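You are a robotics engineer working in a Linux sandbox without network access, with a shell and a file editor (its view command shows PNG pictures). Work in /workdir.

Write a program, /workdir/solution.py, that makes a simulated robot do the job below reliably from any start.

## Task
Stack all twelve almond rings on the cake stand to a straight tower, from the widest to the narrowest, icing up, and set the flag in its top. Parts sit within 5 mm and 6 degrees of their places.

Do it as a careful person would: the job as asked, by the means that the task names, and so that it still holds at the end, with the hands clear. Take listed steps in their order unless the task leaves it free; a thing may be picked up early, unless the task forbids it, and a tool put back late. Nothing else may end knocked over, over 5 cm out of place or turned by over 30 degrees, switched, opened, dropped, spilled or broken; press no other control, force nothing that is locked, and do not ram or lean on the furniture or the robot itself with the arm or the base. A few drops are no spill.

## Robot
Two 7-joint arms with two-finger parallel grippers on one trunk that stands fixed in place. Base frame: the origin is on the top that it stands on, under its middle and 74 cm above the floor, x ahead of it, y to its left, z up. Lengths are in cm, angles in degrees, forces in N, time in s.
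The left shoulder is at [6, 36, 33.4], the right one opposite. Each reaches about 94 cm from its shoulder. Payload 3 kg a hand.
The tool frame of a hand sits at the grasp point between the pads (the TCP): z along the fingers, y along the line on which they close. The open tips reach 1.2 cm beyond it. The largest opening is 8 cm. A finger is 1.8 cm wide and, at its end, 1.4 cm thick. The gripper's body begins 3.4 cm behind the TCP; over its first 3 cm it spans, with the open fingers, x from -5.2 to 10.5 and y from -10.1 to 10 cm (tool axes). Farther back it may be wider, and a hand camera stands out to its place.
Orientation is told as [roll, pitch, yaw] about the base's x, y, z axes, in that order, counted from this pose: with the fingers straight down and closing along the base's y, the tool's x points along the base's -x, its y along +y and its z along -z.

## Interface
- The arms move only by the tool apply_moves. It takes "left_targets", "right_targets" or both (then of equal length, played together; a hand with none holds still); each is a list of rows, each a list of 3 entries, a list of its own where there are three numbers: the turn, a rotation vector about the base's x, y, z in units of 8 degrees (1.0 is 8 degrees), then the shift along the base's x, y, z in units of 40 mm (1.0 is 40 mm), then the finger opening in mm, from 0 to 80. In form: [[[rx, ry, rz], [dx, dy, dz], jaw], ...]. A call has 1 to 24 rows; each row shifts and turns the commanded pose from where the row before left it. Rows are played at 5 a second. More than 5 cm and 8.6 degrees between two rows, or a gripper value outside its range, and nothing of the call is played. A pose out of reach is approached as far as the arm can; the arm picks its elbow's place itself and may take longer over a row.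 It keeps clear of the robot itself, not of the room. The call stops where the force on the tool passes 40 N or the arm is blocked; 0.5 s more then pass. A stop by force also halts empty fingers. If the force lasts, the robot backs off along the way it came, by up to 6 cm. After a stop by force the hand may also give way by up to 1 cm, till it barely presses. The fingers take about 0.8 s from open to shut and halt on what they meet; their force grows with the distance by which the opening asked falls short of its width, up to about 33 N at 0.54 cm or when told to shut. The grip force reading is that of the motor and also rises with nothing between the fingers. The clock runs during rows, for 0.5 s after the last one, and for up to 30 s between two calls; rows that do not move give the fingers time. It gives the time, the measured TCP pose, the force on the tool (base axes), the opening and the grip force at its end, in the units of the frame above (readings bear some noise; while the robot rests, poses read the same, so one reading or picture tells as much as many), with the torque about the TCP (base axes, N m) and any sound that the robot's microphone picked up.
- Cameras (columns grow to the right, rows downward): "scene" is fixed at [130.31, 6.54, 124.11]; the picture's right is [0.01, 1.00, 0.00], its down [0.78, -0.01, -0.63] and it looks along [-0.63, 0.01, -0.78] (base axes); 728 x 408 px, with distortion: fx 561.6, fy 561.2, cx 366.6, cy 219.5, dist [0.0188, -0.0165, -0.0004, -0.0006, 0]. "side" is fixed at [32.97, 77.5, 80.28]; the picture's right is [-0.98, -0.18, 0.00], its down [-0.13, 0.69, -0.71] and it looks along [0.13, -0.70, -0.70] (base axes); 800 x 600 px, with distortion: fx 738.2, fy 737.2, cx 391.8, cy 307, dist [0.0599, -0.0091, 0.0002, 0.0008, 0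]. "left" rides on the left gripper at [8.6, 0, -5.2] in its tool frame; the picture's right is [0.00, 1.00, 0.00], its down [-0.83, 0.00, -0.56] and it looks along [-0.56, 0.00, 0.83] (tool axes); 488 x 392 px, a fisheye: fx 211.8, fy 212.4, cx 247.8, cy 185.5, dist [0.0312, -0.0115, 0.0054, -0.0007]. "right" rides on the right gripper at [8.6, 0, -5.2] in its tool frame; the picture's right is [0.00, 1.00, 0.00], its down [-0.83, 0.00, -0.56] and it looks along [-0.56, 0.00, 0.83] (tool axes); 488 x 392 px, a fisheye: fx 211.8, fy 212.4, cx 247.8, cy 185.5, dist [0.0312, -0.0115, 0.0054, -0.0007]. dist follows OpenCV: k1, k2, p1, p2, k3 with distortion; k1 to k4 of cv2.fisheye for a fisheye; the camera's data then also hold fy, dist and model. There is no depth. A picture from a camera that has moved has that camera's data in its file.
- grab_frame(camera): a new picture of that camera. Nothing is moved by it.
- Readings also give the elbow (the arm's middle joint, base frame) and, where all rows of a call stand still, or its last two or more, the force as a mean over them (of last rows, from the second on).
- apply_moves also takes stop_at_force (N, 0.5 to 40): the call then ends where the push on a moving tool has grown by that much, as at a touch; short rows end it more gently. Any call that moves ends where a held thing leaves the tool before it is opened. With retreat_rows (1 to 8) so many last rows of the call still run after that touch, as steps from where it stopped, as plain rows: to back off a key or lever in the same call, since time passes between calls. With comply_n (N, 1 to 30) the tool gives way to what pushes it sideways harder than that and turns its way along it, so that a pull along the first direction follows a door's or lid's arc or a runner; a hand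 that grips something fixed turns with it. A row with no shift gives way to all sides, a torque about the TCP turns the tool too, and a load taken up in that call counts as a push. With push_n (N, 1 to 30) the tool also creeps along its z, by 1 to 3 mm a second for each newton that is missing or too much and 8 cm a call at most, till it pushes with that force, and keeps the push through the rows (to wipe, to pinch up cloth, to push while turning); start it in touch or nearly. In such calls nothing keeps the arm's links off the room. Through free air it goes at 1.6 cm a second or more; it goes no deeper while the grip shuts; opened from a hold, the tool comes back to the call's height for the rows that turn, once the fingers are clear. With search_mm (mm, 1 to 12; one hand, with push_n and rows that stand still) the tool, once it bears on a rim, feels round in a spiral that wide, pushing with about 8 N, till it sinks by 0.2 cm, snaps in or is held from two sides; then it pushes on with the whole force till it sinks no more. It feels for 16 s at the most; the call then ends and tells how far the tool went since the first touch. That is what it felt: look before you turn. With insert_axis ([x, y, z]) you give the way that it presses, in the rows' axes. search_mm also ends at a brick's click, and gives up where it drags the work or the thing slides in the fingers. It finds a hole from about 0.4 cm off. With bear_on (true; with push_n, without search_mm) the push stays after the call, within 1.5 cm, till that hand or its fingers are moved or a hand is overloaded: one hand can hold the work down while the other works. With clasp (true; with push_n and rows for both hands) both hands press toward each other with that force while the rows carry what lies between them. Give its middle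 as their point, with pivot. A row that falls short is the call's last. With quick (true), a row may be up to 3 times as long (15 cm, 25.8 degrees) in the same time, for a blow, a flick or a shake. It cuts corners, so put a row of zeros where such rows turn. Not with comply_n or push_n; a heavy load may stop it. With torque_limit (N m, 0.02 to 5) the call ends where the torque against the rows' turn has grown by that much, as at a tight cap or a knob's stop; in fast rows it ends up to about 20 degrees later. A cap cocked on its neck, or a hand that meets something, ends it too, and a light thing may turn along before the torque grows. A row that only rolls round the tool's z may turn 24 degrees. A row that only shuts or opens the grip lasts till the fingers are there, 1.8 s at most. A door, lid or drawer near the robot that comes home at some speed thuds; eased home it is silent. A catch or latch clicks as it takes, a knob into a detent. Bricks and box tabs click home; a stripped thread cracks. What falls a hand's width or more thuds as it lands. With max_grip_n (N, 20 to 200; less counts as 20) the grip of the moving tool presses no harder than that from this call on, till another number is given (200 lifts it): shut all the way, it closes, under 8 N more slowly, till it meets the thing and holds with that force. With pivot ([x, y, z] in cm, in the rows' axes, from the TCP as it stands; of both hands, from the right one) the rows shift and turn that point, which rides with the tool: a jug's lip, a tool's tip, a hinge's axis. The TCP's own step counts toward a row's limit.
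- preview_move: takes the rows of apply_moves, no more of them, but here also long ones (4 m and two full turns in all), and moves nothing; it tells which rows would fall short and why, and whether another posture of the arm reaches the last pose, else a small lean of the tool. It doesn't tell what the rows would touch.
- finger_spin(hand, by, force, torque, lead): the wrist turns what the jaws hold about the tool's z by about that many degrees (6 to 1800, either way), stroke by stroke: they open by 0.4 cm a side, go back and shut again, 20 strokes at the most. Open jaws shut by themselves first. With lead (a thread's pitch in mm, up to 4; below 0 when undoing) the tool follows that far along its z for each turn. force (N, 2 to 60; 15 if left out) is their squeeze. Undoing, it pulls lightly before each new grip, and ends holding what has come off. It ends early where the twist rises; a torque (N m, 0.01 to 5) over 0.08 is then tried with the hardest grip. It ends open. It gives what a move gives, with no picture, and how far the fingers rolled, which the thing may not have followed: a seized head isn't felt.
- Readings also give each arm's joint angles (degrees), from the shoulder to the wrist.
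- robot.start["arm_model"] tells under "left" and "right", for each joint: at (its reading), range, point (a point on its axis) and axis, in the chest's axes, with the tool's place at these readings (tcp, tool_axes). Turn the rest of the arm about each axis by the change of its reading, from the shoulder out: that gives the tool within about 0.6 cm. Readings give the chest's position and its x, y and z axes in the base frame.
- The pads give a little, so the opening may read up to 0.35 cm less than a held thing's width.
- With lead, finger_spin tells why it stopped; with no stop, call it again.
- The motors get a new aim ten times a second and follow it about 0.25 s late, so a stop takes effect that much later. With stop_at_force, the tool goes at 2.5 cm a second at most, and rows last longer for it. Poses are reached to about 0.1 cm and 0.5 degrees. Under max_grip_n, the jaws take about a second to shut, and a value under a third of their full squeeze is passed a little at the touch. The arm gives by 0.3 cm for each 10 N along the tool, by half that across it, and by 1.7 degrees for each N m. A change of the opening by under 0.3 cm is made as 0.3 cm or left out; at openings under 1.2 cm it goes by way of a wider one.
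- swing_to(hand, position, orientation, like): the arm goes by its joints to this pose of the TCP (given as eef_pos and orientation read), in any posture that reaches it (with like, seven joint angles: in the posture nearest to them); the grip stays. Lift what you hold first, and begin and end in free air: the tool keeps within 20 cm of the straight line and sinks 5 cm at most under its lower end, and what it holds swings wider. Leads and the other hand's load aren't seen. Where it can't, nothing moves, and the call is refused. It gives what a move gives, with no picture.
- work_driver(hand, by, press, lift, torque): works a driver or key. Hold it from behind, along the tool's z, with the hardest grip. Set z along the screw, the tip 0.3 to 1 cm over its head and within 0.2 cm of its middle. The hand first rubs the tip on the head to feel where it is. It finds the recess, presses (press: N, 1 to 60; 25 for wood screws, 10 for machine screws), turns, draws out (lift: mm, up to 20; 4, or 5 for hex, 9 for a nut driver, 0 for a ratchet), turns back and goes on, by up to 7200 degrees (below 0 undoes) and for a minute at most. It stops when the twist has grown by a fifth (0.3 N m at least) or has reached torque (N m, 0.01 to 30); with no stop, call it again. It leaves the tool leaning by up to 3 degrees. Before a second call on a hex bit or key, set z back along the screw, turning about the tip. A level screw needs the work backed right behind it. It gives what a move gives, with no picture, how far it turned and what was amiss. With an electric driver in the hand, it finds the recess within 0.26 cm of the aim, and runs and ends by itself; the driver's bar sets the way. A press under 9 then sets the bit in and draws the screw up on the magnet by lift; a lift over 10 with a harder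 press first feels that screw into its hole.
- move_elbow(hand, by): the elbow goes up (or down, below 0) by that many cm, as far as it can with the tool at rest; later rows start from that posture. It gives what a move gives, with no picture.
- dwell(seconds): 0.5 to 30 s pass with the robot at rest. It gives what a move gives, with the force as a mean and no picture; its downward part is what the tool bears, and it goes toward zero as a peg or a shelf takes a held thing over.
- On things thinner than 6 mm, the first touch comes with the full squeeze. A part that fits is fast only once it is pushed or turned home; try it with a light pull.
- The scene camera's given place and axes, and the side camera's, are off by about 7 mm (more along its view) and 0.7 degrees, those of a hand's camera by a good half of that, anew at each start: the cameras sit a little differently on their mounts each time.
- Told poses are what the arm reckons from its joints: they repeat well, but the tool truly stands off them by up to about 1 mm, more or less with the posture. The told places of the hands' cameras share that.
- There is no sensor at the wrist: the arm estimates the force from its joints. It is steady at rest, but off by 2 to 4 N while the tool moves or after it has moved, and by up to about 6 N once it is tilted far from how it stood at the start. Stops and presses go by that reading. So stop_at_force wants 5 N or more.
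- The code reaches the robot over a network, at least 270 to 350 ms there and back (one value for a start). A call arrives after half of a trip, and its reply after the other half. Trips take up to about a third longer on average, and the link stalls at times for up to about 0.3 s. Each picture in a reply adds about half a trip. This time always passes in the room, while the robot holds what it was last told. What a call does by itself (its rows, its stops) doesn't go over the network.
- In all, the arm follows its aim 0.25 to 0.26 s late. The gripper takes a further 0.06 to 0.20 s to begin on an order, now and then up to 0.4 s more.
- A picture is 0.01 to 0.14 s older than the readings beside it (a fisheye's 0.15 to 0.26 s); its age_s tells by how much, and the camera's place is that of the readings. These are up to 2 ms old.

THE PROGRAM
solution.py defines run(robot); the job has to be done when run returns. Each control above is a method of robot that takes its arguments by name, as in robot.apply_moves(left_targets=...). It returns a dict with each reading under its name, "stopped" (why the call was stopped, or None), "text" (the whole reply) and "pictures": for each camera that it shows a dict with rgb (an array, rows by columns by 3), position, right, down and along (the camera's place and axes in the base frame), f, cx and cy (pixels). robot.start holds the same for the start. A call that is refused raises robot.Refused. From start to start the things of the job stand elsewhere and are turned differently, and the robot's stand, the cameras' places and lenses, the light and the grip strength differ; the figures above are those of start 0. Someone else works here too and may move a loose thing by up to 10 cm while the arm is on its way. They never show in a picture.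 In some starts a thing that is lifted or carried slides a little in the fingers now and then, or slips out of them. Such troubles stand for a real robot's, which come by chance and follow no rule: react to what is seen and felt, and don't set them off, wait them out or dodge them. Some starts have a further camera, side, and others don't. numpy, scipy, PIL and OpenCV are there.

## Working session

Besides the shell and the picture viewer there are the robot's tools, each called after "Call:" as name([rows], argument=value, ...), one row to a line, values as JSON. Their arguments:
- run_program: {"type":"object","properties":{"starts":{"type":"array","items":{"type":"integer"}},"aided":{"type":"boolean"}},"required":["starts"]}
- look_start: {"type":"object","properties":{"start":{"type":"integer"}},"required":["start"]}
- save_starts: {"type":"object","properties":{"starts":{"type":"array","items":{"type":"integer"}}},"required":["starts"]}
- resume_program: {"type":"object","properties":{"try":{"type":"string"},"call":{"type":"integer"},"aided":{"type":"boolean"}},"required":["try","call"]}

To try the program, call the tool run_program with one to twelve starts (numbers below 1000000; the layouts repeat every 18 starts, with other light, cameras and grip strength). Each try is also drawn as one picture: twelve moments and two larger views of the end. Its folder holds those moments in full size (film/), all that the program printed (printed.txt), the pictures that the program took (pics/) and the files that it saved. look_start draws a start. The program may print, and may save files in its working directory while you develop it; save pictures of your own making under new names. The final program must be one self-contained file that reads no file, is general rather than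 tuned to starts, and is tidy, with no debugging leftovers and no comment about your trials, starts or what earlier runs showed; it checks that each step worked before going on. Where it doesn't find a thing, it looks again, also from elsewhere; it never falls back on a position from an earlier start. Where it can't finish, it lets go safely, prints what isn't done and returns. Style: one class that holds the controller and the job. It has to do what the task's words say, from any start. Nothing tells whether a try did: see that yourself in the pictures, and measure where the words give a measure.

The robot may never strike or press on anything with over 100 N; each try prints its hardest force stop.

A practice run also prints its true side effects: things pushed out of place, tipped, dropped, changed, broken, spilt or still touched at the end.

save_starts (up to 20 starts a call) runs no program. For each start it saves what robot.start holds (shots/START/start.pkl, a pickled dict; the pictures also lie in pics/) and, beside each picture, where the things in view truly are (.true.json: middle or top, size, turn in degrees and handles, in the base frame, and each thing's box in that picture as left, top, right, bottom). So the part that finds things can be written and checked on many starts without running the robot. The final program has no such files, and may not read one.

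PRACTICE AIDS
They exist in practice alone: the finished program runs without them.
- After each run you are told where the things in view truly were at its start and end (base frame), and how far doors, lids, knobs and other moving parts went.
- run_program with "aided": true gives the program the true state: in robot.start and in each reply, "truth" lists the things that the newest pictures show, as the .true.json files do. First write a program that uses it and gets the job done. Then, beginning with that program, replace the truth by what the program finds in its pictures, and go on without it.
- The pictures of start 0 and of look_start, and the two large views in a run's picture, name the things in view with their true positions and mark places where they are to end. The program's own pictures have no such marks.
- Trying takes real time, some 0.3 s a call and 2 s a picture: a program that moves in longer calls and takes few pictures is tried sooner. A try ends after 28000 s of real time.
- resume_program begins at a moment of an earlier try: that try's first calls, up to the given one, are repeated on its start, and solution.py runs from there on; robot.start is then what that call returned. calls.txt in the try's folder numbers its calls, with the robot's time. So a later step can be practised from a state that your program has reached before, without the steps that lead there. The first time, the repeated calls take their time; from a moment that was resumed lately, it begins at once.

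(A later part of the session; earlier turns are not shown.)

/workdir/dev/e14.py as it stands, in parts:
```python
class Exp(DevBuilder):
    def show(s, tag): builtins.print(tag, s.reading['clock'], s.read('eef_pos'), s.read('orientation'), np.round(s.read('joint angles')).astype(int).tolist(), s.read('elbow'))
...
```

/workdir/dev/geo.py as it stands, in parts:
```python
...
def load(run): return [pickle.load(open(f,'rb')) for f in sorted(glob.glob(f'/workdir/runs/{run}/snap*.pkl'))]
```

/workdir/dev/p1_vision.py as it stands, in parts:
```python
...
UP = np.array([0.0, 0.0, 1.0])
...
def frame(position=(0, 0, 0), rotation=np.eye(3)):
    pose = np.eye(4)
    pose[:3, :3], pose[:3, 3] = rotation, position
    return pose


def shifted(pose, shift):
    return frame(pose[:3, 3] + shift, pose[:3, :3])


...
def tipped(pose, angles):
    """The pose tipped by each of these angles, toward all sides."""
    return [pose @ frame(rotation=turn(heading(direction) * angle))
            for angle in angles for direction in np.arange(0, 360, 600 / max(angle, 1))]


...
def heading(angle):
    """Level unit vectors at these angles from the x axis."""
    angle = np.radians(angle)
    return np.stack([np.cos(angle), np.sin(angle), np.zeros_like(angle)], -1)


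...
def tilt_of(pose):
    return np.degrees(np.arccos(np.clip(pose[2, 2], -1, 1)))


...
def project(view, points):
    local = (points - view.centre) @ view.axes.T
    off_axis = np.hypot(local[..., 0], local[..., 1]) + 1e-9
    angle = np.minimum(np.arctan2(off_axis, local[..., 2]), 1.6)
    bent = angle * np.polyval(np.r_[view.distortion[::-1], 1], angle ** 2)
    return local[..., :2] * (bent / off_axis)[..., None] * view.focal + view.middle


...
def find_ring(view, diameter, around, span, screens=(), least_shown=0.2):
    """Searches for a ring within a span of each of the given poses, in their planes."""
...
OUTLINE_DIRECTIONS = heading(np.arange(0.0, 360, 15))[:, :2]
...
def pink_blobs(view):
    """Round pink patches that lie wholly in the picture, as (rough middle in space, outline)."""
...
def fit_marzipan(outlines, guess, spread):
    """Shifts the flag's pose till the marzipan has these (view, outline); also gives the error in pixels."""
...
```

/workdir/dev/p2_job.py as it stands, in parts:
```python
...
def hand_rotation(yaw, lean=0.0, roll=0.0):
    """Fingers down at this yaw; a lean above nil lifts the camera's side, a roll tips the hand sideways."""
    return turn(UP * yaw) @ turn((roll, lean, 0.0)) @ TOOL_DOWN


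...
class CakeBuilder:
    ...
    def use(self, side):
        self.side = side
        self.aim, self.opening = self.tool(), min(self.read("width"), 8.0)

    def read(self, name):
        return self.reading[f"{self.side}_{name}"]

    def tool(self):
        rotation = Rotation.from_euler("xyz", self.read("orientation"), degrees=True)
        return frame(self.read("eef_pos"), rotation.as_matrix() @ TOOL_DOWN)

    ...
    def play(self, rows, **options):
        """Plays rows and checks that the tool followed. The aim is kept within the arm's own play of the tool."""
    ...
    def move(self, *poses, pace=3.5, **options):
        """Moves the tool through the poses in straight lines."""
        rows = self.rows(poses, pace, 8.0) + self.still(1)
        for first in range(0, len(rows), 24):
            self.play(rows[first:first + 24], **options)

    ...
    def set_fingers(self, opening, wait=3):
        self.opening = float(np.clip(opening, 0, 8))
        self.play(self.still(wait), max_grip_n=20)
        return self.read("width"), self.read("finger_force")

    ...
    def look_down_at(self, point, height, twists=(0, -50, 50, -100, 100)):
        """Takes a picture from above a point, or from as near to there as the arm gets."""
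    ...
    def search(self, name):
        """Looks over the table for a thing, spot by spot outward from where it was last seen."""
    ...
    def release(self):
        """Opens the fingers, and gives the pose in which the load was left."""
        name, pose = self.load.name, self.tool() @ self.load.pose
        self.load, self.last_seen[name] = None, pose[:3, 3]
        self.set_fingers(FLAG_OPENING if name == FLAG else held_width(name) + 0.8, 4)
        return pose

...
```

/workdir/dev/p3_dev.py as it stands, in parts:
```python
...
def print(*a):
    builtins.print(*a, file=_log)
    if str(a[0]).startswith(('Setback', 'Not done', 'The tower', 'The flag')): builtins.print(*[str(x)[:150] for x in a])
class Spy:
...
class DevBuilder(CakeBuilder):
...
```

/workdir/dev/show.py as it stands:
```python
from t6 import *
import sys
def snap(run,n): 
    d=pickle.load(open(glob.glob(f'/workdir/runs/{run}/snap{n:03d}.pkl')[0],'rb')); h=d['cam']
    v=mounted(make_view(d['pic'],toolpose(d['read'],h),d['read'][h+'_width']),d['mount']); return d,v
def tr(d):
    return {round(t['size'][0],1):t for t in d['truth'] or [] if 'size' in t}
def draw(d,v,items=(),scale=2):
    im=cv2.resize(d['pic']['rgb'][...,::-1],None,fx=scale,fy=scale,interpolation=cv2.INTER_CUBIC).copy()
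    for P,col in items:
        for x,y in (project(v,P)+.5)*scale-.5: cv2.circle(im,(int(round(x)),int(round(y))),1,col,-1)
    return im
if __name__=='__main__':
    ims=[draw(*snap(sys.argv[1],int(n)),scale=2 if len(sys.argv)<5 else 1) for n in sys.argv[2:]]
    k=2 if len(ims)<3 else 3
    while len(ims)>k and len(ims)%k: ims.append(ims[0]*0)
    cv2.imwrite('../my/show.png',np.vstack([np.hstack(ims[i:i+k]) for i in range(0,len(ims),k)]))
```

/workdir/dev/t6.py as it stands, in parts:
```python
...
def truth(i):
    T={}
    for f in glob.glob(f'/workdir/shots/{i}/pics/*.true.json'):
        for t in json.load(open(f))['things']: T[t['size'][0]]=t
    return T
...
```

```bash
cd /workdir; for f in runs/049_*/log.txt; do echo $f; grep -B6 -A7 "^   !!.*held thing left" $f | grep "TRUE\|!!\|mv#" | cut -c1-110; done
```

```text
runs/049_start17/log.txt
runs/049_start19/log.txt
      mv#168 t281 10 [16.93, -5.53, 3.31] [-0.2, 0.2, 147.6] w 2.43 0.1 F [0.9, 0.2, -0.7] q [62, 21, 10, 148,
      mv#170 t284 5 [16.92, -5.62, 1.87] [-0.2, 0.2, 147.6] w 2.43 0.0 F [0.9, 1.1, -0.2] q [64, 24, 8, 147, -
      mv#171 t286 4 [16.92, -5.62, 1.88] [-0.1, 0.2, 147.6] w 1.65 6.7 F [0.8, 1.1, 0.1] q [64, 24, 8, 147, -2
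   !! 287.0 stopped in row 4 (left hand): the held thing left the tool; the commanded pose is now the measured
      mv#172 t287 4 [16.91, -5.51, 4.93] [-0.1, 0.3, 147.6] w 1.4 0.1 F [0.9, 1.6, -0.8] q [60, 18, 12, 149, -
      mv#173 t289 4 [16.9, -5.51, 4.92] [-0.1, 0.3, 147.6] w 2.4 0.0 F [0.6, 1.5, -0.7] q [60, 18, 12, 149, -1
      mv#174 t290 3 [16.9, -5.51, 4.91] [-0.1, 0.3, 147.6] w 2.89 0.0 F [0.7, 1.7, -0.6] q [60, 18, 12, 149, -
      mv#175 t292 5 [16.95, -5.49, 10.9] [-0.1, 0.3, 147.6] w 2.89 0.1 F [-0.4, 1.7, 0.1] q [54, 7, 20, 151, -
      mv#177 t298 20 [37.24, 0.52, 19.08] [-0.2, 20.3, -88.4] w 2.89 0.1 F [-0.6, 2.3, 1.4] q [47, 8, 6, 129, 
      mv#263 t433 4 [59.82, 34.05, 1.76] [-0.2, 0.0, -74.9] w 6.75 8.3 F [1.9, 1.2, -0.2] q [6, 33, -3, 127, 5
      TRUE 6.8 [59.8, 34.0, 1.1] -> [59.8, 33.9, 4.1] tilt 0 yaw 15.0
      mv#264 t434 4 [59.82, 34.05, 4.81] [-0.2, 0.0, -74.9] w 6.75 8.6 F [0.1, 0.5, -0.3] q [6, 28, -4, 128, 4
      TRUE 6.8 [59.8, 33.9, 4.1] -> [57.2, 27.8, 1.1] tilt 0 yaw 8.0
   !! 437.5 stopped in row 6 (left hand): the held thing left the tool; the commanded pose is now the measured
      mv#267 t438 19 [56.08, 25.46, 10.54] [-0.2, 0.1, -85.6] w 6.62 0.1 F [0.7, 1.5, -0.6] q [12, 17, -1, 135
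      mv#268 t439 4 [56.12, 25.45, 10.58] [-0.2, 0.0, -85.6] w 7.61 0.1 F [0.7, 1.2, -0.2] q [12, 17, 0, 135, 
      mv#269 t441 3 [56.12, 25.45, 10.57] [-0.2, 0.0, -85.6] w 7.99 0.0 F [0.8, 1.3, -0.2] q [12, 17, 0, 135, 
      mv#270 t443 5 [56.04, 25.44, 16.53] [-0.2, 0.0, -85.6] w 7.99 0.0 F [0.4, 1.4, 0.7] q [12, 9, 0, 135, 0,
      mv#272 t447 16 [37.29, 0.52, 24.24] [0.2, 20.5, -87.8] w 7.99 0.0 F [-0.3, 1.4, 0.9] q [35, 3, 18, 127, 
runs/049_start20/log.txt
runs/049_start21/log.txt
      mv#41 t73 3 [13.16, -9.99, 2.74] [-0.1, 0.1, 143.0] w 1.83 0.1 F [-1.3, -0.4, 1.6] q [57, 26, 19, 140, -
      TRUE 7.6 [9.3, -14.8, 1.1] -> [8.9, -15.3, 1.1] tilt 0 yaw -16.0
      mv#42 t74 3 [13.15, -9.99, 2.74] [-0.1, 0.1, 143.0] w 2.82 0.2 F [-1.5, -0.2, 1.9] q [57, 26, 19, 140, -
      mv#43 t76 2 [13.16, -9.99, 2.74] [-0.1, 0.1, 143.0] w 2.14 0.1 F [-1.4, -0.2, 1.9] q [57, 26, 19, 140, -
      mv#44 t78 4 [13.13, -9.97, 1.88] [-0.1, 0.1, 143.0] w 2.14 0.1 F [-1.6, 0.5, 1.0] q [58, 28, 18, 140, -3
      mv#45 t80 4 [13.14, -9.97, 1.89] [-0.1, 0.1, 143.0] w 1.61 8.0 F [-1.3, 0.4, 0.9] q [58, 28, 18, 140, -3
   !! 81.3 stopped in row 4 (left hand): the held thing left the tool; the commanded pose is now the measured 
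      mv#46 t81 4 [13.19, -9.97, 4.9] [-0.1, 0.1, 143.0] w 1.43 0.1 F [-1.1, -0.8, -0.6] q [54, 23, 23, 142, -
      mv#47 t83 4 [13.19, -9.97, 4.87] [-0.1, 0.0, 143.0] w 2.42 0.0 F [-1.1, -0.7, -0.7] q [54, 23, 23, 142, 
      mv#48 t85 3 [13.19, -9.97, 4.87] [-0.1, 0.0, 143.0] w 2.94 0.0 F [-1.1, -0.7, -0.6] q [54, 23, 23, 142, 
      mv#49 t87 5 [13.18, -9.94, 10.88] [-0.1, 0.0, 143.0] w 2.94 0.1 F [1.5, -0.3, -0.2] q [46, 13, 33, 144, 
      mv#51 t92 20 [37.4, 0.36, 12.61] [0.0, 20.0, -88.2] w 2.94 0.1 F [-1.2, -1.4, -0.8] q [47, 15, 5, 130, -
runs/049_start30/log.txt
      mv#181 t315 6 [71.4, -33.2, 3.38] [-0.1, 0.2, -11.8] w 2.46 0.2 F [-0.3, 1.3, -0.2] q [3, 44, 0, 101, 0,
      mv#183 t317 5 [71.36, -33.2, 1.91] [-0.1, 0.2, -11.8] w 2.46 0.0 F [-0.2, 0.3, 0.0] q [3, 45, 0, 100, 0,
      mv#184 t319 4 [71.37, -33.2, 1.92] [-0.2, 0.2, -11.8] w 1.67 11.7 F [-0.2, 0.2, 0.3] q [3, 45, 0, 100, 0
      TRUE 8.4 [72.1, -30.0, 1.1] -> [72.0, -30.4, 1.1] tilt 0 yaw 126.0
   !! 320.9 stopped in row 3 (right hand): the held thing left the tool; the commanded pose is now the measure
      mv#185 t321 3 [71.38, -33.19, 4.88] [-0.1, -0.2, -11.8] w 1.41 0.1 F [-0.8, -0.5, 0.0] q [3, 42, 0, 102,
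      mv#186 t323 4 [71.39, -33.19, 4.87] [-0.1, -0.2, -11.8] w 2.4 0.0 F [-0.9, -0.5, 0.0] q [3, 42, 0, 102, 
      mv#187 t325 3 [71.38, -33.19, 4.87] [-0.1, -0.2, -11.8] w 2.9 0.1 F [-0.9, -0.5, 0.0] q [3, 42, 0, 102, 
      mv#188 t326 5 [71.38, -33.2, 10.92] [-0.1, -0.2, -11.8] w 2.9 0.1 F [0.4, 1.3, 1.5] q [3, 35, 0, 103, 0,
      mv#190 t332 20 [36.75, -6.51, 21.79] [0.0, 20.0, 82.8] w 2.9 0.1 F [-1.5, 0.2, -0.1] q [23, -2, 25, 137,
      mv#257 t448 4 [61.22, -19.81, 1.88] [-0.2, -0.1, 96.3] w 5.9 9.3 F [0.0, -0.6, 0.4] q [8, 36, 7, 119, -1
      TRUE 6.0 [61.3, -19.7, 1.1] -> [61.3, -19.7, 4.0] tilt 0 yaw 140.0
      mv#258 t450 4 [61.22, -19.84, 4.84] [-0.2, -0.1, 96.2] w 5.9 8.8 F [0.7, 0.1, -0.3] q [7, 32, 8, 121, -1
      TRUE 6.0 [61.3, -19.7, 4.0] -> [53.5, -15.9, 1.3] tilt 14 yaw 149.0
   !! 453.1 stopped in row 8 (right hand): the held thing left the tool; the commanded pose is now the measure
      mv#261 t453 17 [51.4, -15.23, 14.75] [-0.8, -0.4, 105.4] w 5.61 0.1 F [-1.0, -1.2, 0.1] q [7, 10, 17, 13
      mv#262 t455 4 [51.42, -15.23, 14.73] [-0.6, -0.5, 105.4] w 6.71 0.1 F [-1.0, -1.1, 0.3] q [7, 10, 17, 13
      mv#263 t457 3 [51.42, -15.23, 14.73] [-0.6, -0.5, 105.4] w 7.22 0.1 F [-1.0, -1.1, 0.3] q [7, 10, 17, 13
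      mv#264 t458 4 [51.38, -15.23, 20.72] [-0.6, -0.5, 105.4] w 7.22 0.0 F [-1.3, -1.3, -2.1] q [6, 2, 18, 13
      mv#266 t462 11 [36.76, -6.57, 25.61] [-0.4, 20.1, 82.6] w 7.22 0.1 F [-0.7, 1.6, -0.4] q [17, -7, 31, 13
runs/049_start9/log.txt
      mv#45 t82 4 [16.6, -14.99, 1.83] [0.0, 0.2, -66.2] w 1.57 9.4 F [0.1, 1.4, -0.5] q [75, 31, 3, 130, -4, 
      TRUE 14.0 [11.0, -17.6, 1.1] -> [10.9, -17.6, 4.0] tilt 0 yaw 49.0
      mv#46 t84 4 [16.55, -15.0, 4.81] [0.1, 0.2, -66.2] w 1.55 9.3 F [0.1, 1.1, -2.5] q [75, 26, 3, 132, -4, 
      TRUE 14.0 [10.9, -17.6, 4.0] -> [15.2, -16.0, 1.8] tilt 7 yaw 55.0
   !! 86.5 stopped in row 5 (left hand): the held thing left the tool; the commanded pose is now the measured 
      mv#49 t86 18 [24.22, -10.26, 5.27] [0.0, 0.0, -54.8] w 1.35 0.0 F [-0.7, -0.5, -0.2] q [68, 23, 1, 137, 
      mv#50 t89 4 [24.25, -10.24, 5.27] [0.2, 0.0, -54.8] w 2.45 0.1 F [-0.7, -0.6, -0.7] q [68, 23, 1, 137, -
      mv#51 t90 3 [24.25, -10.24, 5.26] [0.2, 0.0, -54.8] w 2.95 0.1 F [-0.7, -0.7, -0.7] q [68, 23, 1, 137, -
      mv#52 t92 5 [24.25, -10.27, 11.26] [0.2, 0.0, -54.8] w 2.95 0.1 F [0.3, -0.5, -3.1] q [67, 14, 1, 138, -
      mv#54 t96 13 [39.05, 0.36, 12.56] [0.1, 20.2, -87.1] w 2.95 0.0 F [0.0, 0.3, 0.7] q [54, 17, -3, 128, -1
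```

```bash
cd /workdir/dev; cat e22.py; tail -60 ../runs/049_start17/calls.txt | cut -c1-120 | head -50; sed -n '/== flag/,$p' ../runs/049_start17/log.txt | cut -c1-130
```

```text
import collections
def run(robot):
    s = CakeBuilder(robot); s.use('left')
    for ask, wide, wait, n in PLAN:
        out = collections.Counter()
        for k in range(n):
            try: s.set_fingers(ask, wait)
            except Setback as e: out['STOP'] += 1
            out[round(s.read('finger_force')) if s.read('width') < .27 else -1] += 1
            s.set_fingers(wide, 2)
        print(ask, wide, wait, sorted(out.items(), key=lambda x: x[0] if x[0] != 'STOP' else 99))
257 392.5 s preview_move
258 394.5 s apply_moves
259 394.8 s grab_frame
260 396.7 s apply_moves
261 398.9 s apply_moves
262 400.5 s apply_moves
263 400.7 s grab_frame
264 401.2 s preview_move
265 405.2 s apply_moves
266 405.5 s grab_frame
267 407.1 s apply_moves
268 408.5 s apply_moves
269 410.3 s apply_moves
270 411.9 s apply_moves
271 412.1 s grab_frame
272 412.9 s preview_move
273 416.3 s apply_moves
274 416.5 s grab_frame
275 417.4 s preview_move
276 419.4 s apply_moves
277 419.7 s grab_frame
278 421.6 s apply_moves
279 424.0 s apply_moves
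280 425.6 s apply_moves
281 425.8 s grab_frame
282 426.3 s preview_move
283 429.9 s apply_moves
284 430.2 s grab_frame
285 431.8 s apply_moves
286 433.1 s apply_moves
287 434.9 s apply_moves
288 436.5 s apply_moves
289 436.8 s grab_frame
290 437.2 s preview_move
291 440.2 s apply_moves
292 440.5 s grab_frame
293 441.0 s preview_move
294 445.4 s apply_moves
295 445.6 s grab_frame
296 446.1 s preview_move
297 452.9 s apply_moves
298 453.8 s apply_moves
299 454.1 s grab_frame
300 457.5 s apply_moves
301 460.6 s apply_moves
302 462.4 s apply_moves
303 462.7 s grab_frame
304 463.2 s preview_move
305 466.6 s apply_moves
306 466.8 s grab_frame
== flag
      mv#291 t440 11 [48.55, 21.05, 15.35] [-0.1, 0.2, -83.0] w 5.91 0.0 F [1.3, -1.0, 1.0] q [8, 2, 11, 147, -1, 31, -63] pv 1
      snap 81 ['measure_flag', 'look_at']
      mv#294 t445 18 [46.23, 18.58, 15.35] [0.3, 0.1, -3.3] w 5.91 0.0 F [1.6, -0.3, 0.4] q [12, 0, 12, 149, -1, 31, 21] pv 1
      snap 82 ['measure_flag', 'look_at']
      mv#297 t453 24 [48.67, 18.46, 11.21] [0.0, 0.1, -133.2] w 2.63 0.1 F [1.3, -1.0, 0.9] q [7, 10, 15, 145, -6, 25, -106] pv 1
      mv#298 t454 1 [48.66, 18.46, 11.22] [-0.1, 0.1, -133.1] w 2.63 0.0 F [1.4, -1.0, 1.0] q [7, 10, 15, 145, -6, 25, -106] pv 0
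      snap 83 ['pick_flag', 'see_marzipan']
      mv#300 t458 12 [48.76, 18.57, 6.17] [-0.1, 0.1, -133.1] w 2.63 0.0 F [1.5, -1.3, 0.0] q [9, 19, 11, 144, -12, 18, -102] pv 0
      mv#301 t461 4 [48.81, 18.54, 6.17] [0.0, 0.1, -133.1] w 0.25 4.2 F [0.5, -1.2, 0.2] q [9, 19, 11, 144, -12, 18, -102] pv 0
      TRUE 6.5 [49.9, 19.7, 4.2] -> [49.8, 19.7, 7.2] tilt 0 yaw 47.0
      mv#302 t462 5 [48.74, 18.58, 9.18] [0.0, 0.1, -133.1] w 0.25 4.5 F [0.9, -0.5, 0.7] q [7, 14, 14, 145, -9, 22, -104] pv 0
      snap 84 ['see_held_flag', 'see_marzipan']
      TRUE 6.5 [49.8, 19.7, 7.2] -> [38.5, 7.5, 24.3] tilt 0 yaw 30.0
      mv#305 t467 13 [37.09, 6.71, 26.27] [0.0, 0.3, -150.0] w 0.25 4.2 F [0.7, -1.7, 0.5] q [18, -17, 25, 146, 9, 49, -114] pv 1
      snap 85 ['see_held_flag', 'see_marzipan']
      TRUE 6.5 [38.5, 7.5, 24.3] -> [38.5, 7.5, 23.2] tilt 0 yaw 30.0
      mv#307 t468 3 [37.13, 6.7, 25.2] [0.0, 0.3, -150.0] w 0.25 4.0 F [0.0, -0.3, 1.5] q [18, -16, 25, 147, 9, 47, -113] pv 0
      TRUE 6.5 [38.5, 7.5, 23.2] -> [38.5, 7.5, 21.9] tilt 0 yaw 30.0
      mv#308 t470 6 [37.1, 6.71, 23.84] [0.0, 0.3, -150.0] w 0.25 3.6 F [1.5, -0.9, -0.3] q [18, -14, 26, 148, 8, 45, -113] pv 0
      mv#309 t472 4 [37.1, 6.71, 23.84] [0.0, 0.3, -150.0] w 2.55 0.1 F [1.6, -1.1, -0.3] q [18, -14, 26, 148, 8, 45, -113] pv 0
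      mv#310 t474 5 [37.07, 6.72, 28.83] [0.0, 0.3, -150.0] w 2.55 0.1 F [0.0, -0.3, 0.7] q [19, -19, 24, 145, 9, 54, -114] pv 0
      mv#312 t477 11 [37.51, 9.32, 33.05] [0.2, 0.1, -100.0] w 2.55 0.0 F [0.2, -0.6, -0.2] q [10, -27, 29, 143, 14, 62, -71] pv 1
      snap 86 ['measure_flag', 'look_at']
      mv#315 t482 18 [34.69, 7.67, 33.01] [0.2, 0.1, -20.1] w 2.55 0.0 F [1.5, -1.2, 0.3] q [-4, -35, 44, 143, 26, 66, 3] pv 1
      snap 87 ['measure_flag', 'look_at']
The flag sits 0.16 cm off its place.
The tower stands and the flag is set.
cpu 37.518151887
```

```bash
cd /workdir/dev; cat > t25.py <<'E'
from show import *
d,v=snap('049_start20',41); exp=v.tool@d['load']['pose']; print(tr(d)[10.0])
for zs,angles in (((0,-.5,-1,.5),(0,10,20,30)),((0,-.6,-1.2,.6),(0,10,20))):
    t=time.time(); sc,p=find_ring(v,10.0,[shifted(q,UP*z) for z in zs for q in tipped(exp,angles)],2.5); print(sc,p[:3,3].round(2),tilt_of(p),time.time()-t)
for n in (81,82,88):
    d,v=snap('049_start9',n); count,labels=cv2.connectedComponents(cv2.dilate(v.pink,np.ones((11,11))))
    for l in range(1,count):
        px=np.argwhere(labels*v.pink==l)[:,::-1]; o=(px@OUTLINE_DIRECTIONS.T).max(0)+.3; w=o[:12]+o[12:]
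        print(n,len(px),px.mean(0).round(),w.min().round(1),w.max().round(1),(len(px)/w.mean()**2).round(2))
E
timeout 500 python3 t25.py
```

```text
{'name': 'almond ring', 'centre': [37.8, 6.5, 11.4], 'size': [10.0, 10.0, 1.3], 'yaw': -87.0, 'tilt': 4, 'foot_top_z': [10.3, 12.5]}
0.8830574407027318 [37.96  6.5  11.53] 3.7998565182587885 1.972364902496338
0.889010842357363 [37.96  6.5  11.53] 3.7916203757877973 1.4262018203735352
81 1476 [239. 204.] 33.5 59.5 0.61
81 80 [275. 206.] 4.6 24.6 0.27
82 1441 [240. 203.] 32.3 59.0 0.61
82 18 [274. 196.] 2.6 5.9 0.71
88 2054 [249. 206.] 54.6 59.3 0.61
```

```bash
cd /workdir/dev; cat > e23.py <<'E'
def restore(robot, run, n):
    import pickle
    d = pickle.load(open(f'/workdir/runs/{run}/snap{n:03d}.pkl', 'rb'))
    spy = Spy(robot); s = spy.job = DevBuilder(spy); s.use(d['cam']); s.mounts[d['cam']] = d['mount']; s.stand, s.tower = d['stand'], d['tower']
    if d['load']: s.load = SimpleNamespace(**d['load']); s.opening = 0.25
    return s
def run(robot):
    s = restore(robot, '049_start17', 84)
    s.move(shifted(s.aim, (0, 0, DROP[2]))); s.move(shifted(s.aim, (DROP[0], DROP[1], 0)))
    with suppress(Setback): s.release()
    s.set_fingers(2.6, 8)
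    s.look_down_at(s.tool()[:3, 3], 24)
    builtins.print(s.robot.truth[6.5])
E
echo "DROP=(8,6,8)" > plan.py; cat p1_vision.py p2_job.py p3_dev.py plan.py e23.py > ../solution.py
```

```text
(no output)
```

Call:
resume_program(try="049_start17", call=302, aided=true)

```text
start 17: the program ran to its end; ended at 475 s after 7 calls; force stops 0; side effects: none; picture: runs/050_start17/film.png
truly, at the start (base frame, cm): china cake stand middle [37.1, 6.7, 1.7], turned 45.0 degrees; almond ring middle [10.2, -16.3, 1.1], turned 45.0 degrees; almond ring middle [60.5, 35.7, 1.1], turned 74.0 degrees; almond ring middle [30.1, -16.0, 1.1], turned 119.0 degrees; almond ring middle [58.5, 16.1, 1.1], turned 148.0 degrees; almond ring middle [70.6, 24.6, 1.1], turned -175.0 degrees; almond ring middle [20.2, -4.2, 1.1], turned -130.0 degrees; almond ring middle [47.9, 28.7, 1.1], turned -101.0 degrees; almond ring middle [20.7, -28.6, 1.1], turned 62.0 degrees; almond ring middle [10.2, -16.3, 1.1], turned -19.0 degrees; almond ring middle [60.5, 35.7, 1.1], turned 10.0 degrees; almond ring middle [30.1, -16.0, 1.1], turned 55.0 degrees; almond ring middle [58.5, 16.1, 1.1], turned 84.0 degrees; marzipan top with flag middle [50.0, 19.6, 4.2], turned 47.0 degrees; almond ring tray middle [58.8, 25.9, 0.7], turned 37.0 degrees
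truly, at the end (base frame, cm): china cake stand middle [37.1, 6.7, 1.7], turned 45.0 degrees; almond ring middle [37.2, 6.8, 4.1], turned 147.0 degrees; almond ring middle [37.2, 6.7, 5.4], turned 37.0 degrees; almond ring middle [37.1, 6.8, 6.7], turned 140.0 degrees; almond ring middle [37.1, 6.8, 8.0], turned 119.0 degrees; almond ring middle [37.1, 6.8, 9.3], turned 156.0 degrees; almond ring middle [37.1, 6.8, 10.5], turned -102.0 degrees; almond ring middle [37.1, 6.8, 11.8], turned -130.0 degrees; almond ring middle [37.2, 6.8, 13.1], turned 90.0 degrees; almond ring middle [37.1, 6.7, 14.4], turned 18.0 degrees; almond ring middle [37.1, 6.8, 15.7], turned -40.0 degrees; almond ring middle [37.1, 6.8, 17.0], turned 72.0 degrees; almond ring middle [37.2, 6.8, 18.3], turned 70.0 degrees; marzipan top with flag middle [57.9, 25.7, 4.2], turned 47.0 degrees; almond ring tray middle [58.8, 25.9, 0.7], turned 37.0 degrees
truly, parts that move: pink cake box left inner wall turns from 90 (shut) to 0 (open) degrees: 0 at the start, 0 to 0 on the way, 0 at the end; pink cake box left front ear turns from 90 (shut) to 0 (open) degrees: -0 at the start, -0 to -0 on the way, -0 at the end
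{'name': 'marzipan top with flag', 'centre': [57.9, 25.7, 4.2], 'size': [6.5, 3.2, 7.6], 'yaw': 47.0, 'tilt': 0, 'foot_top_z': [0.4, 8.0]}
```

```bash
cd /workdir/dev; python3 - <<'E'
s=open('e23.py').read()
s=s[:s.index('def run')]+'''def run(robot):
    s = restore(robot, '049_start17', 84)
    route = s.route(frame((37.1, 6.7, 26.3), hand_rotation(-150)))
    print(np.array([p[:3, 3] for p in route]).round(1))
    rows = s.rows(route, 3.5, 8)
    for r in rows[DROP:]: r[2] = 26
    with suppress(Setback): s.play(rows)
    s.load = None
    s.set_fingers(2.6, 8)
    s.look_down_at(np.array([47., 16, 0]), 32)
    builtins.print(len(rows), s.robot.truth[6.5])
'''
open('e23.py','w').write(s)
E
echo "DROP=5" > plan.py; cat p1_vision.py p2_job.py p3_dev.py plan.py e23.py > ../solution.py
```

```text
(no output)
```

Call:
resume_program(try="049_start17", call=302, aided=true)

```text
start 17: the program ran to its end; ended at 473 s after 5 calls; force stops 0; side effects: none; picture: runs/051_start17/film.png
truly, at the start (base frame, cm): china cake stand middle [37.1, 6.7, 1.7], turned 45.0 degrees; almond ring middle [10.2, -16.3, 1.1], turned 45.0 degrees; almond ring middle [60.5, 35.7, 1.1], turned 74.0 degrees; almond ring middle [30.1, -16.0, 1.1], turned 119.0 degrees; almond ring middle [58.5, 16.1, 1.1], turned 148.0 degrees; almond ring middle [70.6, 24.6, 1.1], turned -175.0 degrees; almond ring middle [20.2, -4.2, 1.1], turned -130.0 degrees; almond ring middle [47.9, 28.7, 1.1], turned -101.0 degrees; almond ring middle [20.7, -28.6, 1.1], turned 62.0 degrees; almond ring middle [10.2, -16.3, 1.1], turned -19.0 degrees; almond ring middle [60.5, 35.7, 1.1], turned 10.0 degrees; almond ring middle [30.1, -16.0, 1.1], turned 55.0 degrees; almond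 ring middle [58.5, 16.1, 1.1], turned 84.0 degrees; marzipan top with flag middle [50.0, 19.6, 4.2], turned 47.0 degrees; almond ring tray middle [58.8, 25.9, 0.7], turned 37.0 degrees
truly, at the end (base frame, cm): china cake stand middle [37.1, 6.7, 1.7], turned 45.0 degrees; almond ring middle [37.2, 6.8, 4.1], turned 147.0 degrees; almond ring middle [37.2, 6.7, 5.4], turned 37.0 degrees; almond ring middle [37.1, 6.8, 6.7], turned 140.0 degrees; almond ring middle [37.1, 6.8, 8.0], turned 119.0 degrees; almond ring middle [37.1, 6.8, 9.3], turned 156.0 degrees; almond ring middle [37.1, 6.8, 10.5], turned -102.0 degrees; almond ring middle [37.1, 6.8, 11.8], turned -130.0 degrees; almond ring middle [37.2, 6.8, 13.1], turned 90.0 degrees; almond ring middle [37.1, 6.7, 14.4], turned 18.0 degrees; almond ring middle [37.1, 6.8, 15.7], turned -40.0 degrees; almond ring middle [37.1, 6.8, 17.0], turned 72.0 degrees; almond ring middle [37.2, 6.8, 18.3], turned 70.0 degrees; marzipan top with flag middle [46.7, 15.1, 3.8], turned 42.0 degrees; almond ring tray middle [58.8, 25.9, 0.7], turned 37.0 degrees
12 {'name': 'marzipan top with flag', 'centre': [46.7, 15.1, 3.8], 'size': [6.5, 3.2, 7.6], 'yaw': 42.0, 'tilt': 0, 'foot_top_z': [0.0, 7.6]}
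```

```bash
cd /workdir/dev; head -16 ../runs/051_start17/log.txt; echo "DROP=7" > plan.py; cat p1_vision.py p2_job.py p3_dev.py plan.py e23.py > ../solution.py
```

```text
[[48.7 18.6  9.2]
 [47.3 16.6 10.4]
 [45.8 14.6 16.7]
 [44.2 12.8 24. ]
 [42.5 11.1 25.8]
 [40.8  9.5 25.8]
 [39.   8.1 25.8]
 [37.1  6.7 25.8]
 [37.1  6.7 26.3]]
   !! 465.6 None | heard thud | clock: 465.6
      mv#1 t466 12 [37.12, 6.64, 26.28] [0.0, 0.2, -149.9] w 2.55 0.0 F [0.8, -1.2, -0.3] q [18, -17, 25, 146, 9, 49, -113] pv 0
      mv#2 t468 8 [37.12, 6.63, 26.31] [0.0, 0.2, -149.9] w 2.55 0.1 F [0.6, -1.4, -0.8] q [18, -17, 25, 146, 9, 49, -113] pv 0
      mv#4 t472 15 [49.1, 10.03, 24.15] [-0.2, 20.0, -70.9] w 2.55 0.1 F [0.0, -1.4, -0.4] q [6, 9, 30, 120, -17, 70, -26] pv 1
      snap 0 ['run', 'look_down_at']
```

Call:
resume_program(try="049_start17", call=302, aided=true)

```text
start 17: the program ran to its end; ended at 473 s after 5 calls; force stops 0; side effects: none; picture: runs/052_start17/film.png
truly, at the start (base frame, cm): china cake stand middle [37.1, 6.7, 1.7], turned 45.0 degrees; almond ring middle [10.2, -16.3, 1.1], turned 45.0 degrees; almond ring middle [60.5, 35.7, 1.1], turned 74.0 degrees; almond ring middle [30.1, -16.0, 1.1], turned 119.0 degrees; almond ring middle [58.5, 16.1, 1.1], turned 148.0 degrees; almond ring middle [70.6, 24.6, 1.1], turned -175.0 degrees; almond ring middle [20.2, -4.2, 1.1], turned -130.0 degrees; almond ring middle [47.9, 28.7, 1.1], turned -101.0 degrees; almond ring middle [20.7, -28.6, 1.1], turned 62.0 degrees; almond ring middle [10.2, -16.3, 1.1], turned -19.0 degrees; almond ring middle [60.5, 35.7, 1.1], turned 10.0 degrees; almond ring middle [30.1, -16.0, 1.1], turned 55.0 degrees; almond ring middle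 [58.5, 16.1, 1.1], turned 84.0 degrees; marzipan top with flag middle [50.0, 19.6, 4.2], turned 47.0 degrees; almond ring tray middle [58.8, 25.9, 0.7], turned 37.0 degrees
truly, at the end (base frame, cm): china cake stand middle [37.1, 6.7, 1.7], turned 45.0 degrees; almond ring middle [37.2, 6.8, 4.1], turned 147.0 degrees; almond ring middle [37.2, 6.7, 5.4], turned 37.0 degrees; almond ring middle [37.1, 6.8, 6.7], turned 140.0 degrees; almond ring middle [37.1, 6.8, 8.0], turned 119.0 degrees; almond ring middle [37.1, 6.8, 9.3], turned 156.0 degrees; almond ring middle [37.1, 6.8, 10.5], turned -102.0 degrees; almond ring middle [37.1, 6.8, 11.8], turned -130.0 degrees; almond ring middle [37.2, 6.8, 13.1], turned 90.0 degrees; almond ring middle [37.1, 6.7, 14.4], turned 18.0 degrees; almond ring middle [37.1, 6.8, 15.7], turned -40.0 degrees; almond ring middle [37.1, 6.8, 17.0], turned 72.0 degrees; almond ring middle [37.2, 6.8, 18.3], turned 70.0 degrees; marzipan top with flag middle [50.0, 16.5, 2.3], turned 19.0 degrees; almond ring tray middle [58.8, 25.9, 0.7], turned 37.0 degrees
12 {'name': 'marzipan top with flag', 'centre': [50.0, 16.5, 2.3], 'size': [6.5, 3.2, 7.6], 'yaw': 19.0, 'tilt': 47, 'foot_top_z': [-2.8, 7.5]}
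```

```bash
cd /workdir/dev; python3 - <<'E'
from show import *
d,v=snap('052_start17',0)
im=draw(d,v,scale=4); c=(project(v,np.array([49,16,2.]))*4).astype(int)
cv2.imwrite('../my/show.png',np.hstack([cv2.resize(im,None,fx=.4,fy=.4)[:600],cv2.resize(im[c[1]-200:c[1]+200,c[0]-200:c[0]+200],(600,600))]))
E
```

```text
(no output)
```

View /workdir/my/show.png

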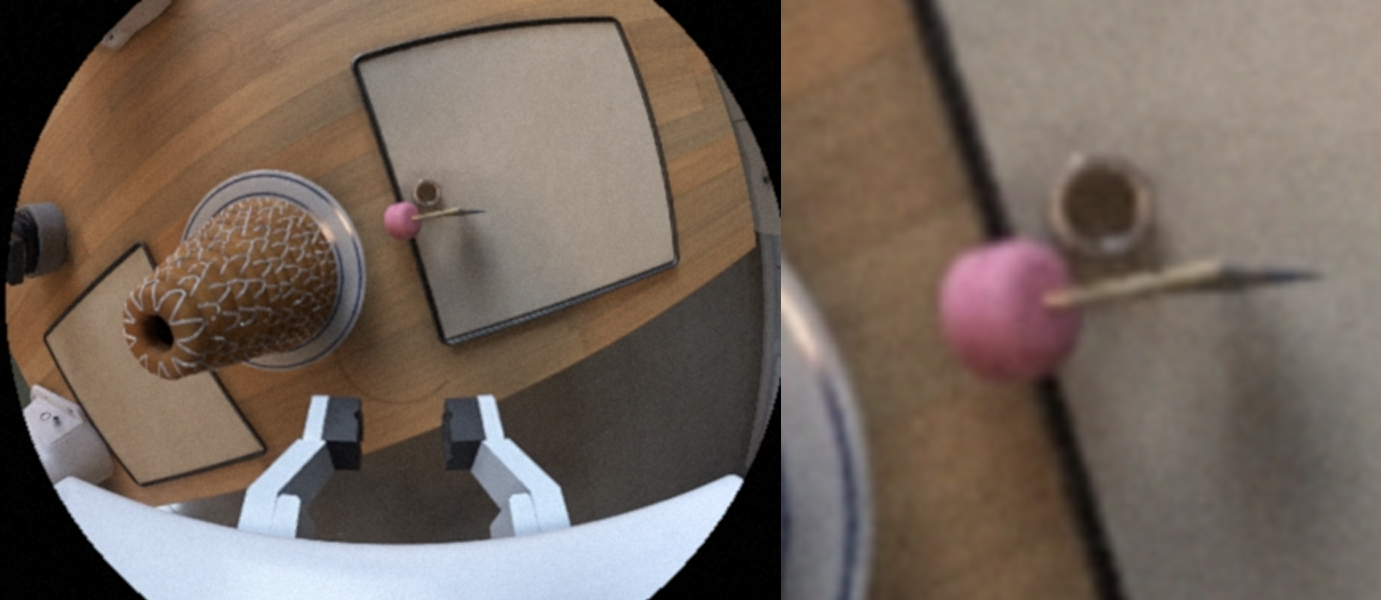

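```bash
cd /workdir/dev; python3 - <<'E'
import re,glob,numpy as np
for f in sorted(glob.glob('../runs/0[234]*/log.txt')):
    L=open(f).read().split('\n')
    for i,l in enumerate(L):
        m=re.search(r'TRUE (\S+) (\[.*?\]) -> (\[.*?\]) tilt (\S+)',l)
        if m:
            a,b=np.array(eval(m[2])),np.array(eval(m[3]))
            if np.linalg.norm(a-b)>1.0 and abs(a[2]-b[2])<.3 and a[2]<(4.5 if m[1]=='6.5' else 2): print(f[8:20],l.strip())
E
cat > t26.py <<'E'
from show import *
for run in sorted(glob.glob('/workdir/runs/049_*')+glob.glob('/workdir/runs/038_*')):
    run=run.split('/')[-1]; line=''
    for f in sorted(glob.glob(f'/workdir/runs/{run}/snap*.pkl'))[-14:]:
        d,v=snap(run,int(f[-7:-4]))
        if d['tag'][-1]!='see_marzipan' or not d['load']: continue
        T=tr(d)[6.5]; c=T['centre']-1.65*heading(T['yaw'])-2.23*UP; exp=v.tool@d['load']['pose']
        for mid,o in pink_blobs(v):
            if np.linalg.norm(mid-c)<3:
                p,e=fit_marzipan([(v,o)],exp,(1,1,1)); q,_=fit_marzipan([(v,o)],exp,(1,1,.05))
                line+=' | free %s fix %s e%.1f'%((v.tool[:3,:3].T@(p[:3,3]-c)).round(2),(v.tool[:3,:3].T@(q[:3,3]-c)).round(2),e)
    print(run,line)
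E
timeout 500 python3 t26.py
```

```text
024_start6/l TRUE 6.8 [57.5, 37.3, 1.1] -> [56.3, 37.2, 1.1] tilt 0 yaw 28.0
038_start10  | free [-0.31 -0.08  0.48] fix [ 0.01 -0.12  0.11] e1.2 | free [-0.34 -0.24  0.61] fix [ 0.07 -0.32  0.21] e1.8
038_start11  | free [-0.15 -0.02 -0.06] fix [-0.1  -0.01 -0.13] e0.4 | free [-0.12  0.09 -0.05] fix [-0.08  0.09 -0.1 ] e0.6
038_start13  | free [-0.24 -0.18  0.28] fix [-0.21 -0.18  0.24] e0.9 | free [-0.26 -0.17  0.42] fix [-0.13 -0.16  0.27] e0.8
038_start15  | free [ 0.11 -0.08 -0.07] fix [ 0.12 -0.08 -0.08] e0.5 | free [-0.09 -0.11  0.27] fix [ 0.1  -0.11  0.04] e0.5
038_start16  | free [-0.23 -0.13  0.25] fix [-0.12 -0.14  0.11] e0.2 | free [-0.34 -0.07  0.34] fix [-0.22 -0.08  0.16] e0.4
038_start9  | free [-0.93 -0.1   0.97] fix [-0.12 -0.29  0.06] e2.0 | free [-0.72 -0.09  0.89] fix [-0.08 -0.31  0.08] e1.8
049_start17  | free [ 0.03 -0.13  0.06] fix [ 0.08 -0.13 -0.  ] e0.3 | free [-0.02 -0.12  0.09] fix [ 0.03 -0.11  0.04] e0.3
049_start19  | free [ 0.19 -0.13 -0.16] fix [ 0.11 -0.12 -0.06] e0.5 | free [ 0.1  -0.07 -0.24] fix [ 0.02 -0.07 -0.14] e0.3
049_start20  | free [ 0.25  0.08 -0.25] fix [ 0.16  0.08 -0.15] e0.3 | free [ 0.35  0.02 -0.21] fix [ 0.32  0.02 -0.18] e0.3
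049_start21  | free [ 0.17  0.06 -0.17] fix [ 0.12  0.06 -0.11] e0.3 | free [ 0.24  0.1  -0.16] fix [ 0.19  0.1  -0.11] e0.4
049_start30  | free [ 0.01  0.09 -0.04] fix [-0.04  0.09  0.01] e0.3 | free [0.1  0.12 0.01] fix [0.06 0.12 0.06] e0.1
049_start9  | free [-0.03 -0.2  -0.02] fix [-0.01 -0.2  -0.05] e0.3 | free [-0.11 -0.15  0.1 ] fix [-0.05 -0.16  0.02] e0.4
```

```bash
cd /workdir/dev; cat > t27.py <<'E'
from show import *
ims=[]
for run in sorted(glob.glob('/workdir/runs/049_*')+glob.glob('/workdir/runs/038_*')):
    run=run.split('/')[-1]; k=0
    for f in sorted(glob.glob(f'/workdir/runs/{run}/snap*.pkl'))[-14:][::-1]:
        d,v=snap(run,int(f[-7:-4]))
        if d['tag'][-1]!='see_marzipan' or not d['load'] or k>1: continue
        k+=1
        T=tr(d)[6.5]; c=T['centre']-1.65*heading(T['yaw'])-2.23*UP
        im=draw(d,v,scale=2); m=cv2.resize(v.pink,None,fx=2,fy=2,interpolation=0); e=cv2.dilate(m,np.ones((3,3)))-m; im[e>0]=(0,255,0)
        x,y=(project(v,c)*2).astype(int); ims.append(im[y-90:y+90,x-90:x+90])
cv2.imwrite('../my/show.png',np.vstack([np.hstack(ims[i:i+8]) for i in range(0,24,8)]))
E
timeout 500 python3 t27.py
```

```text
(no output)
```

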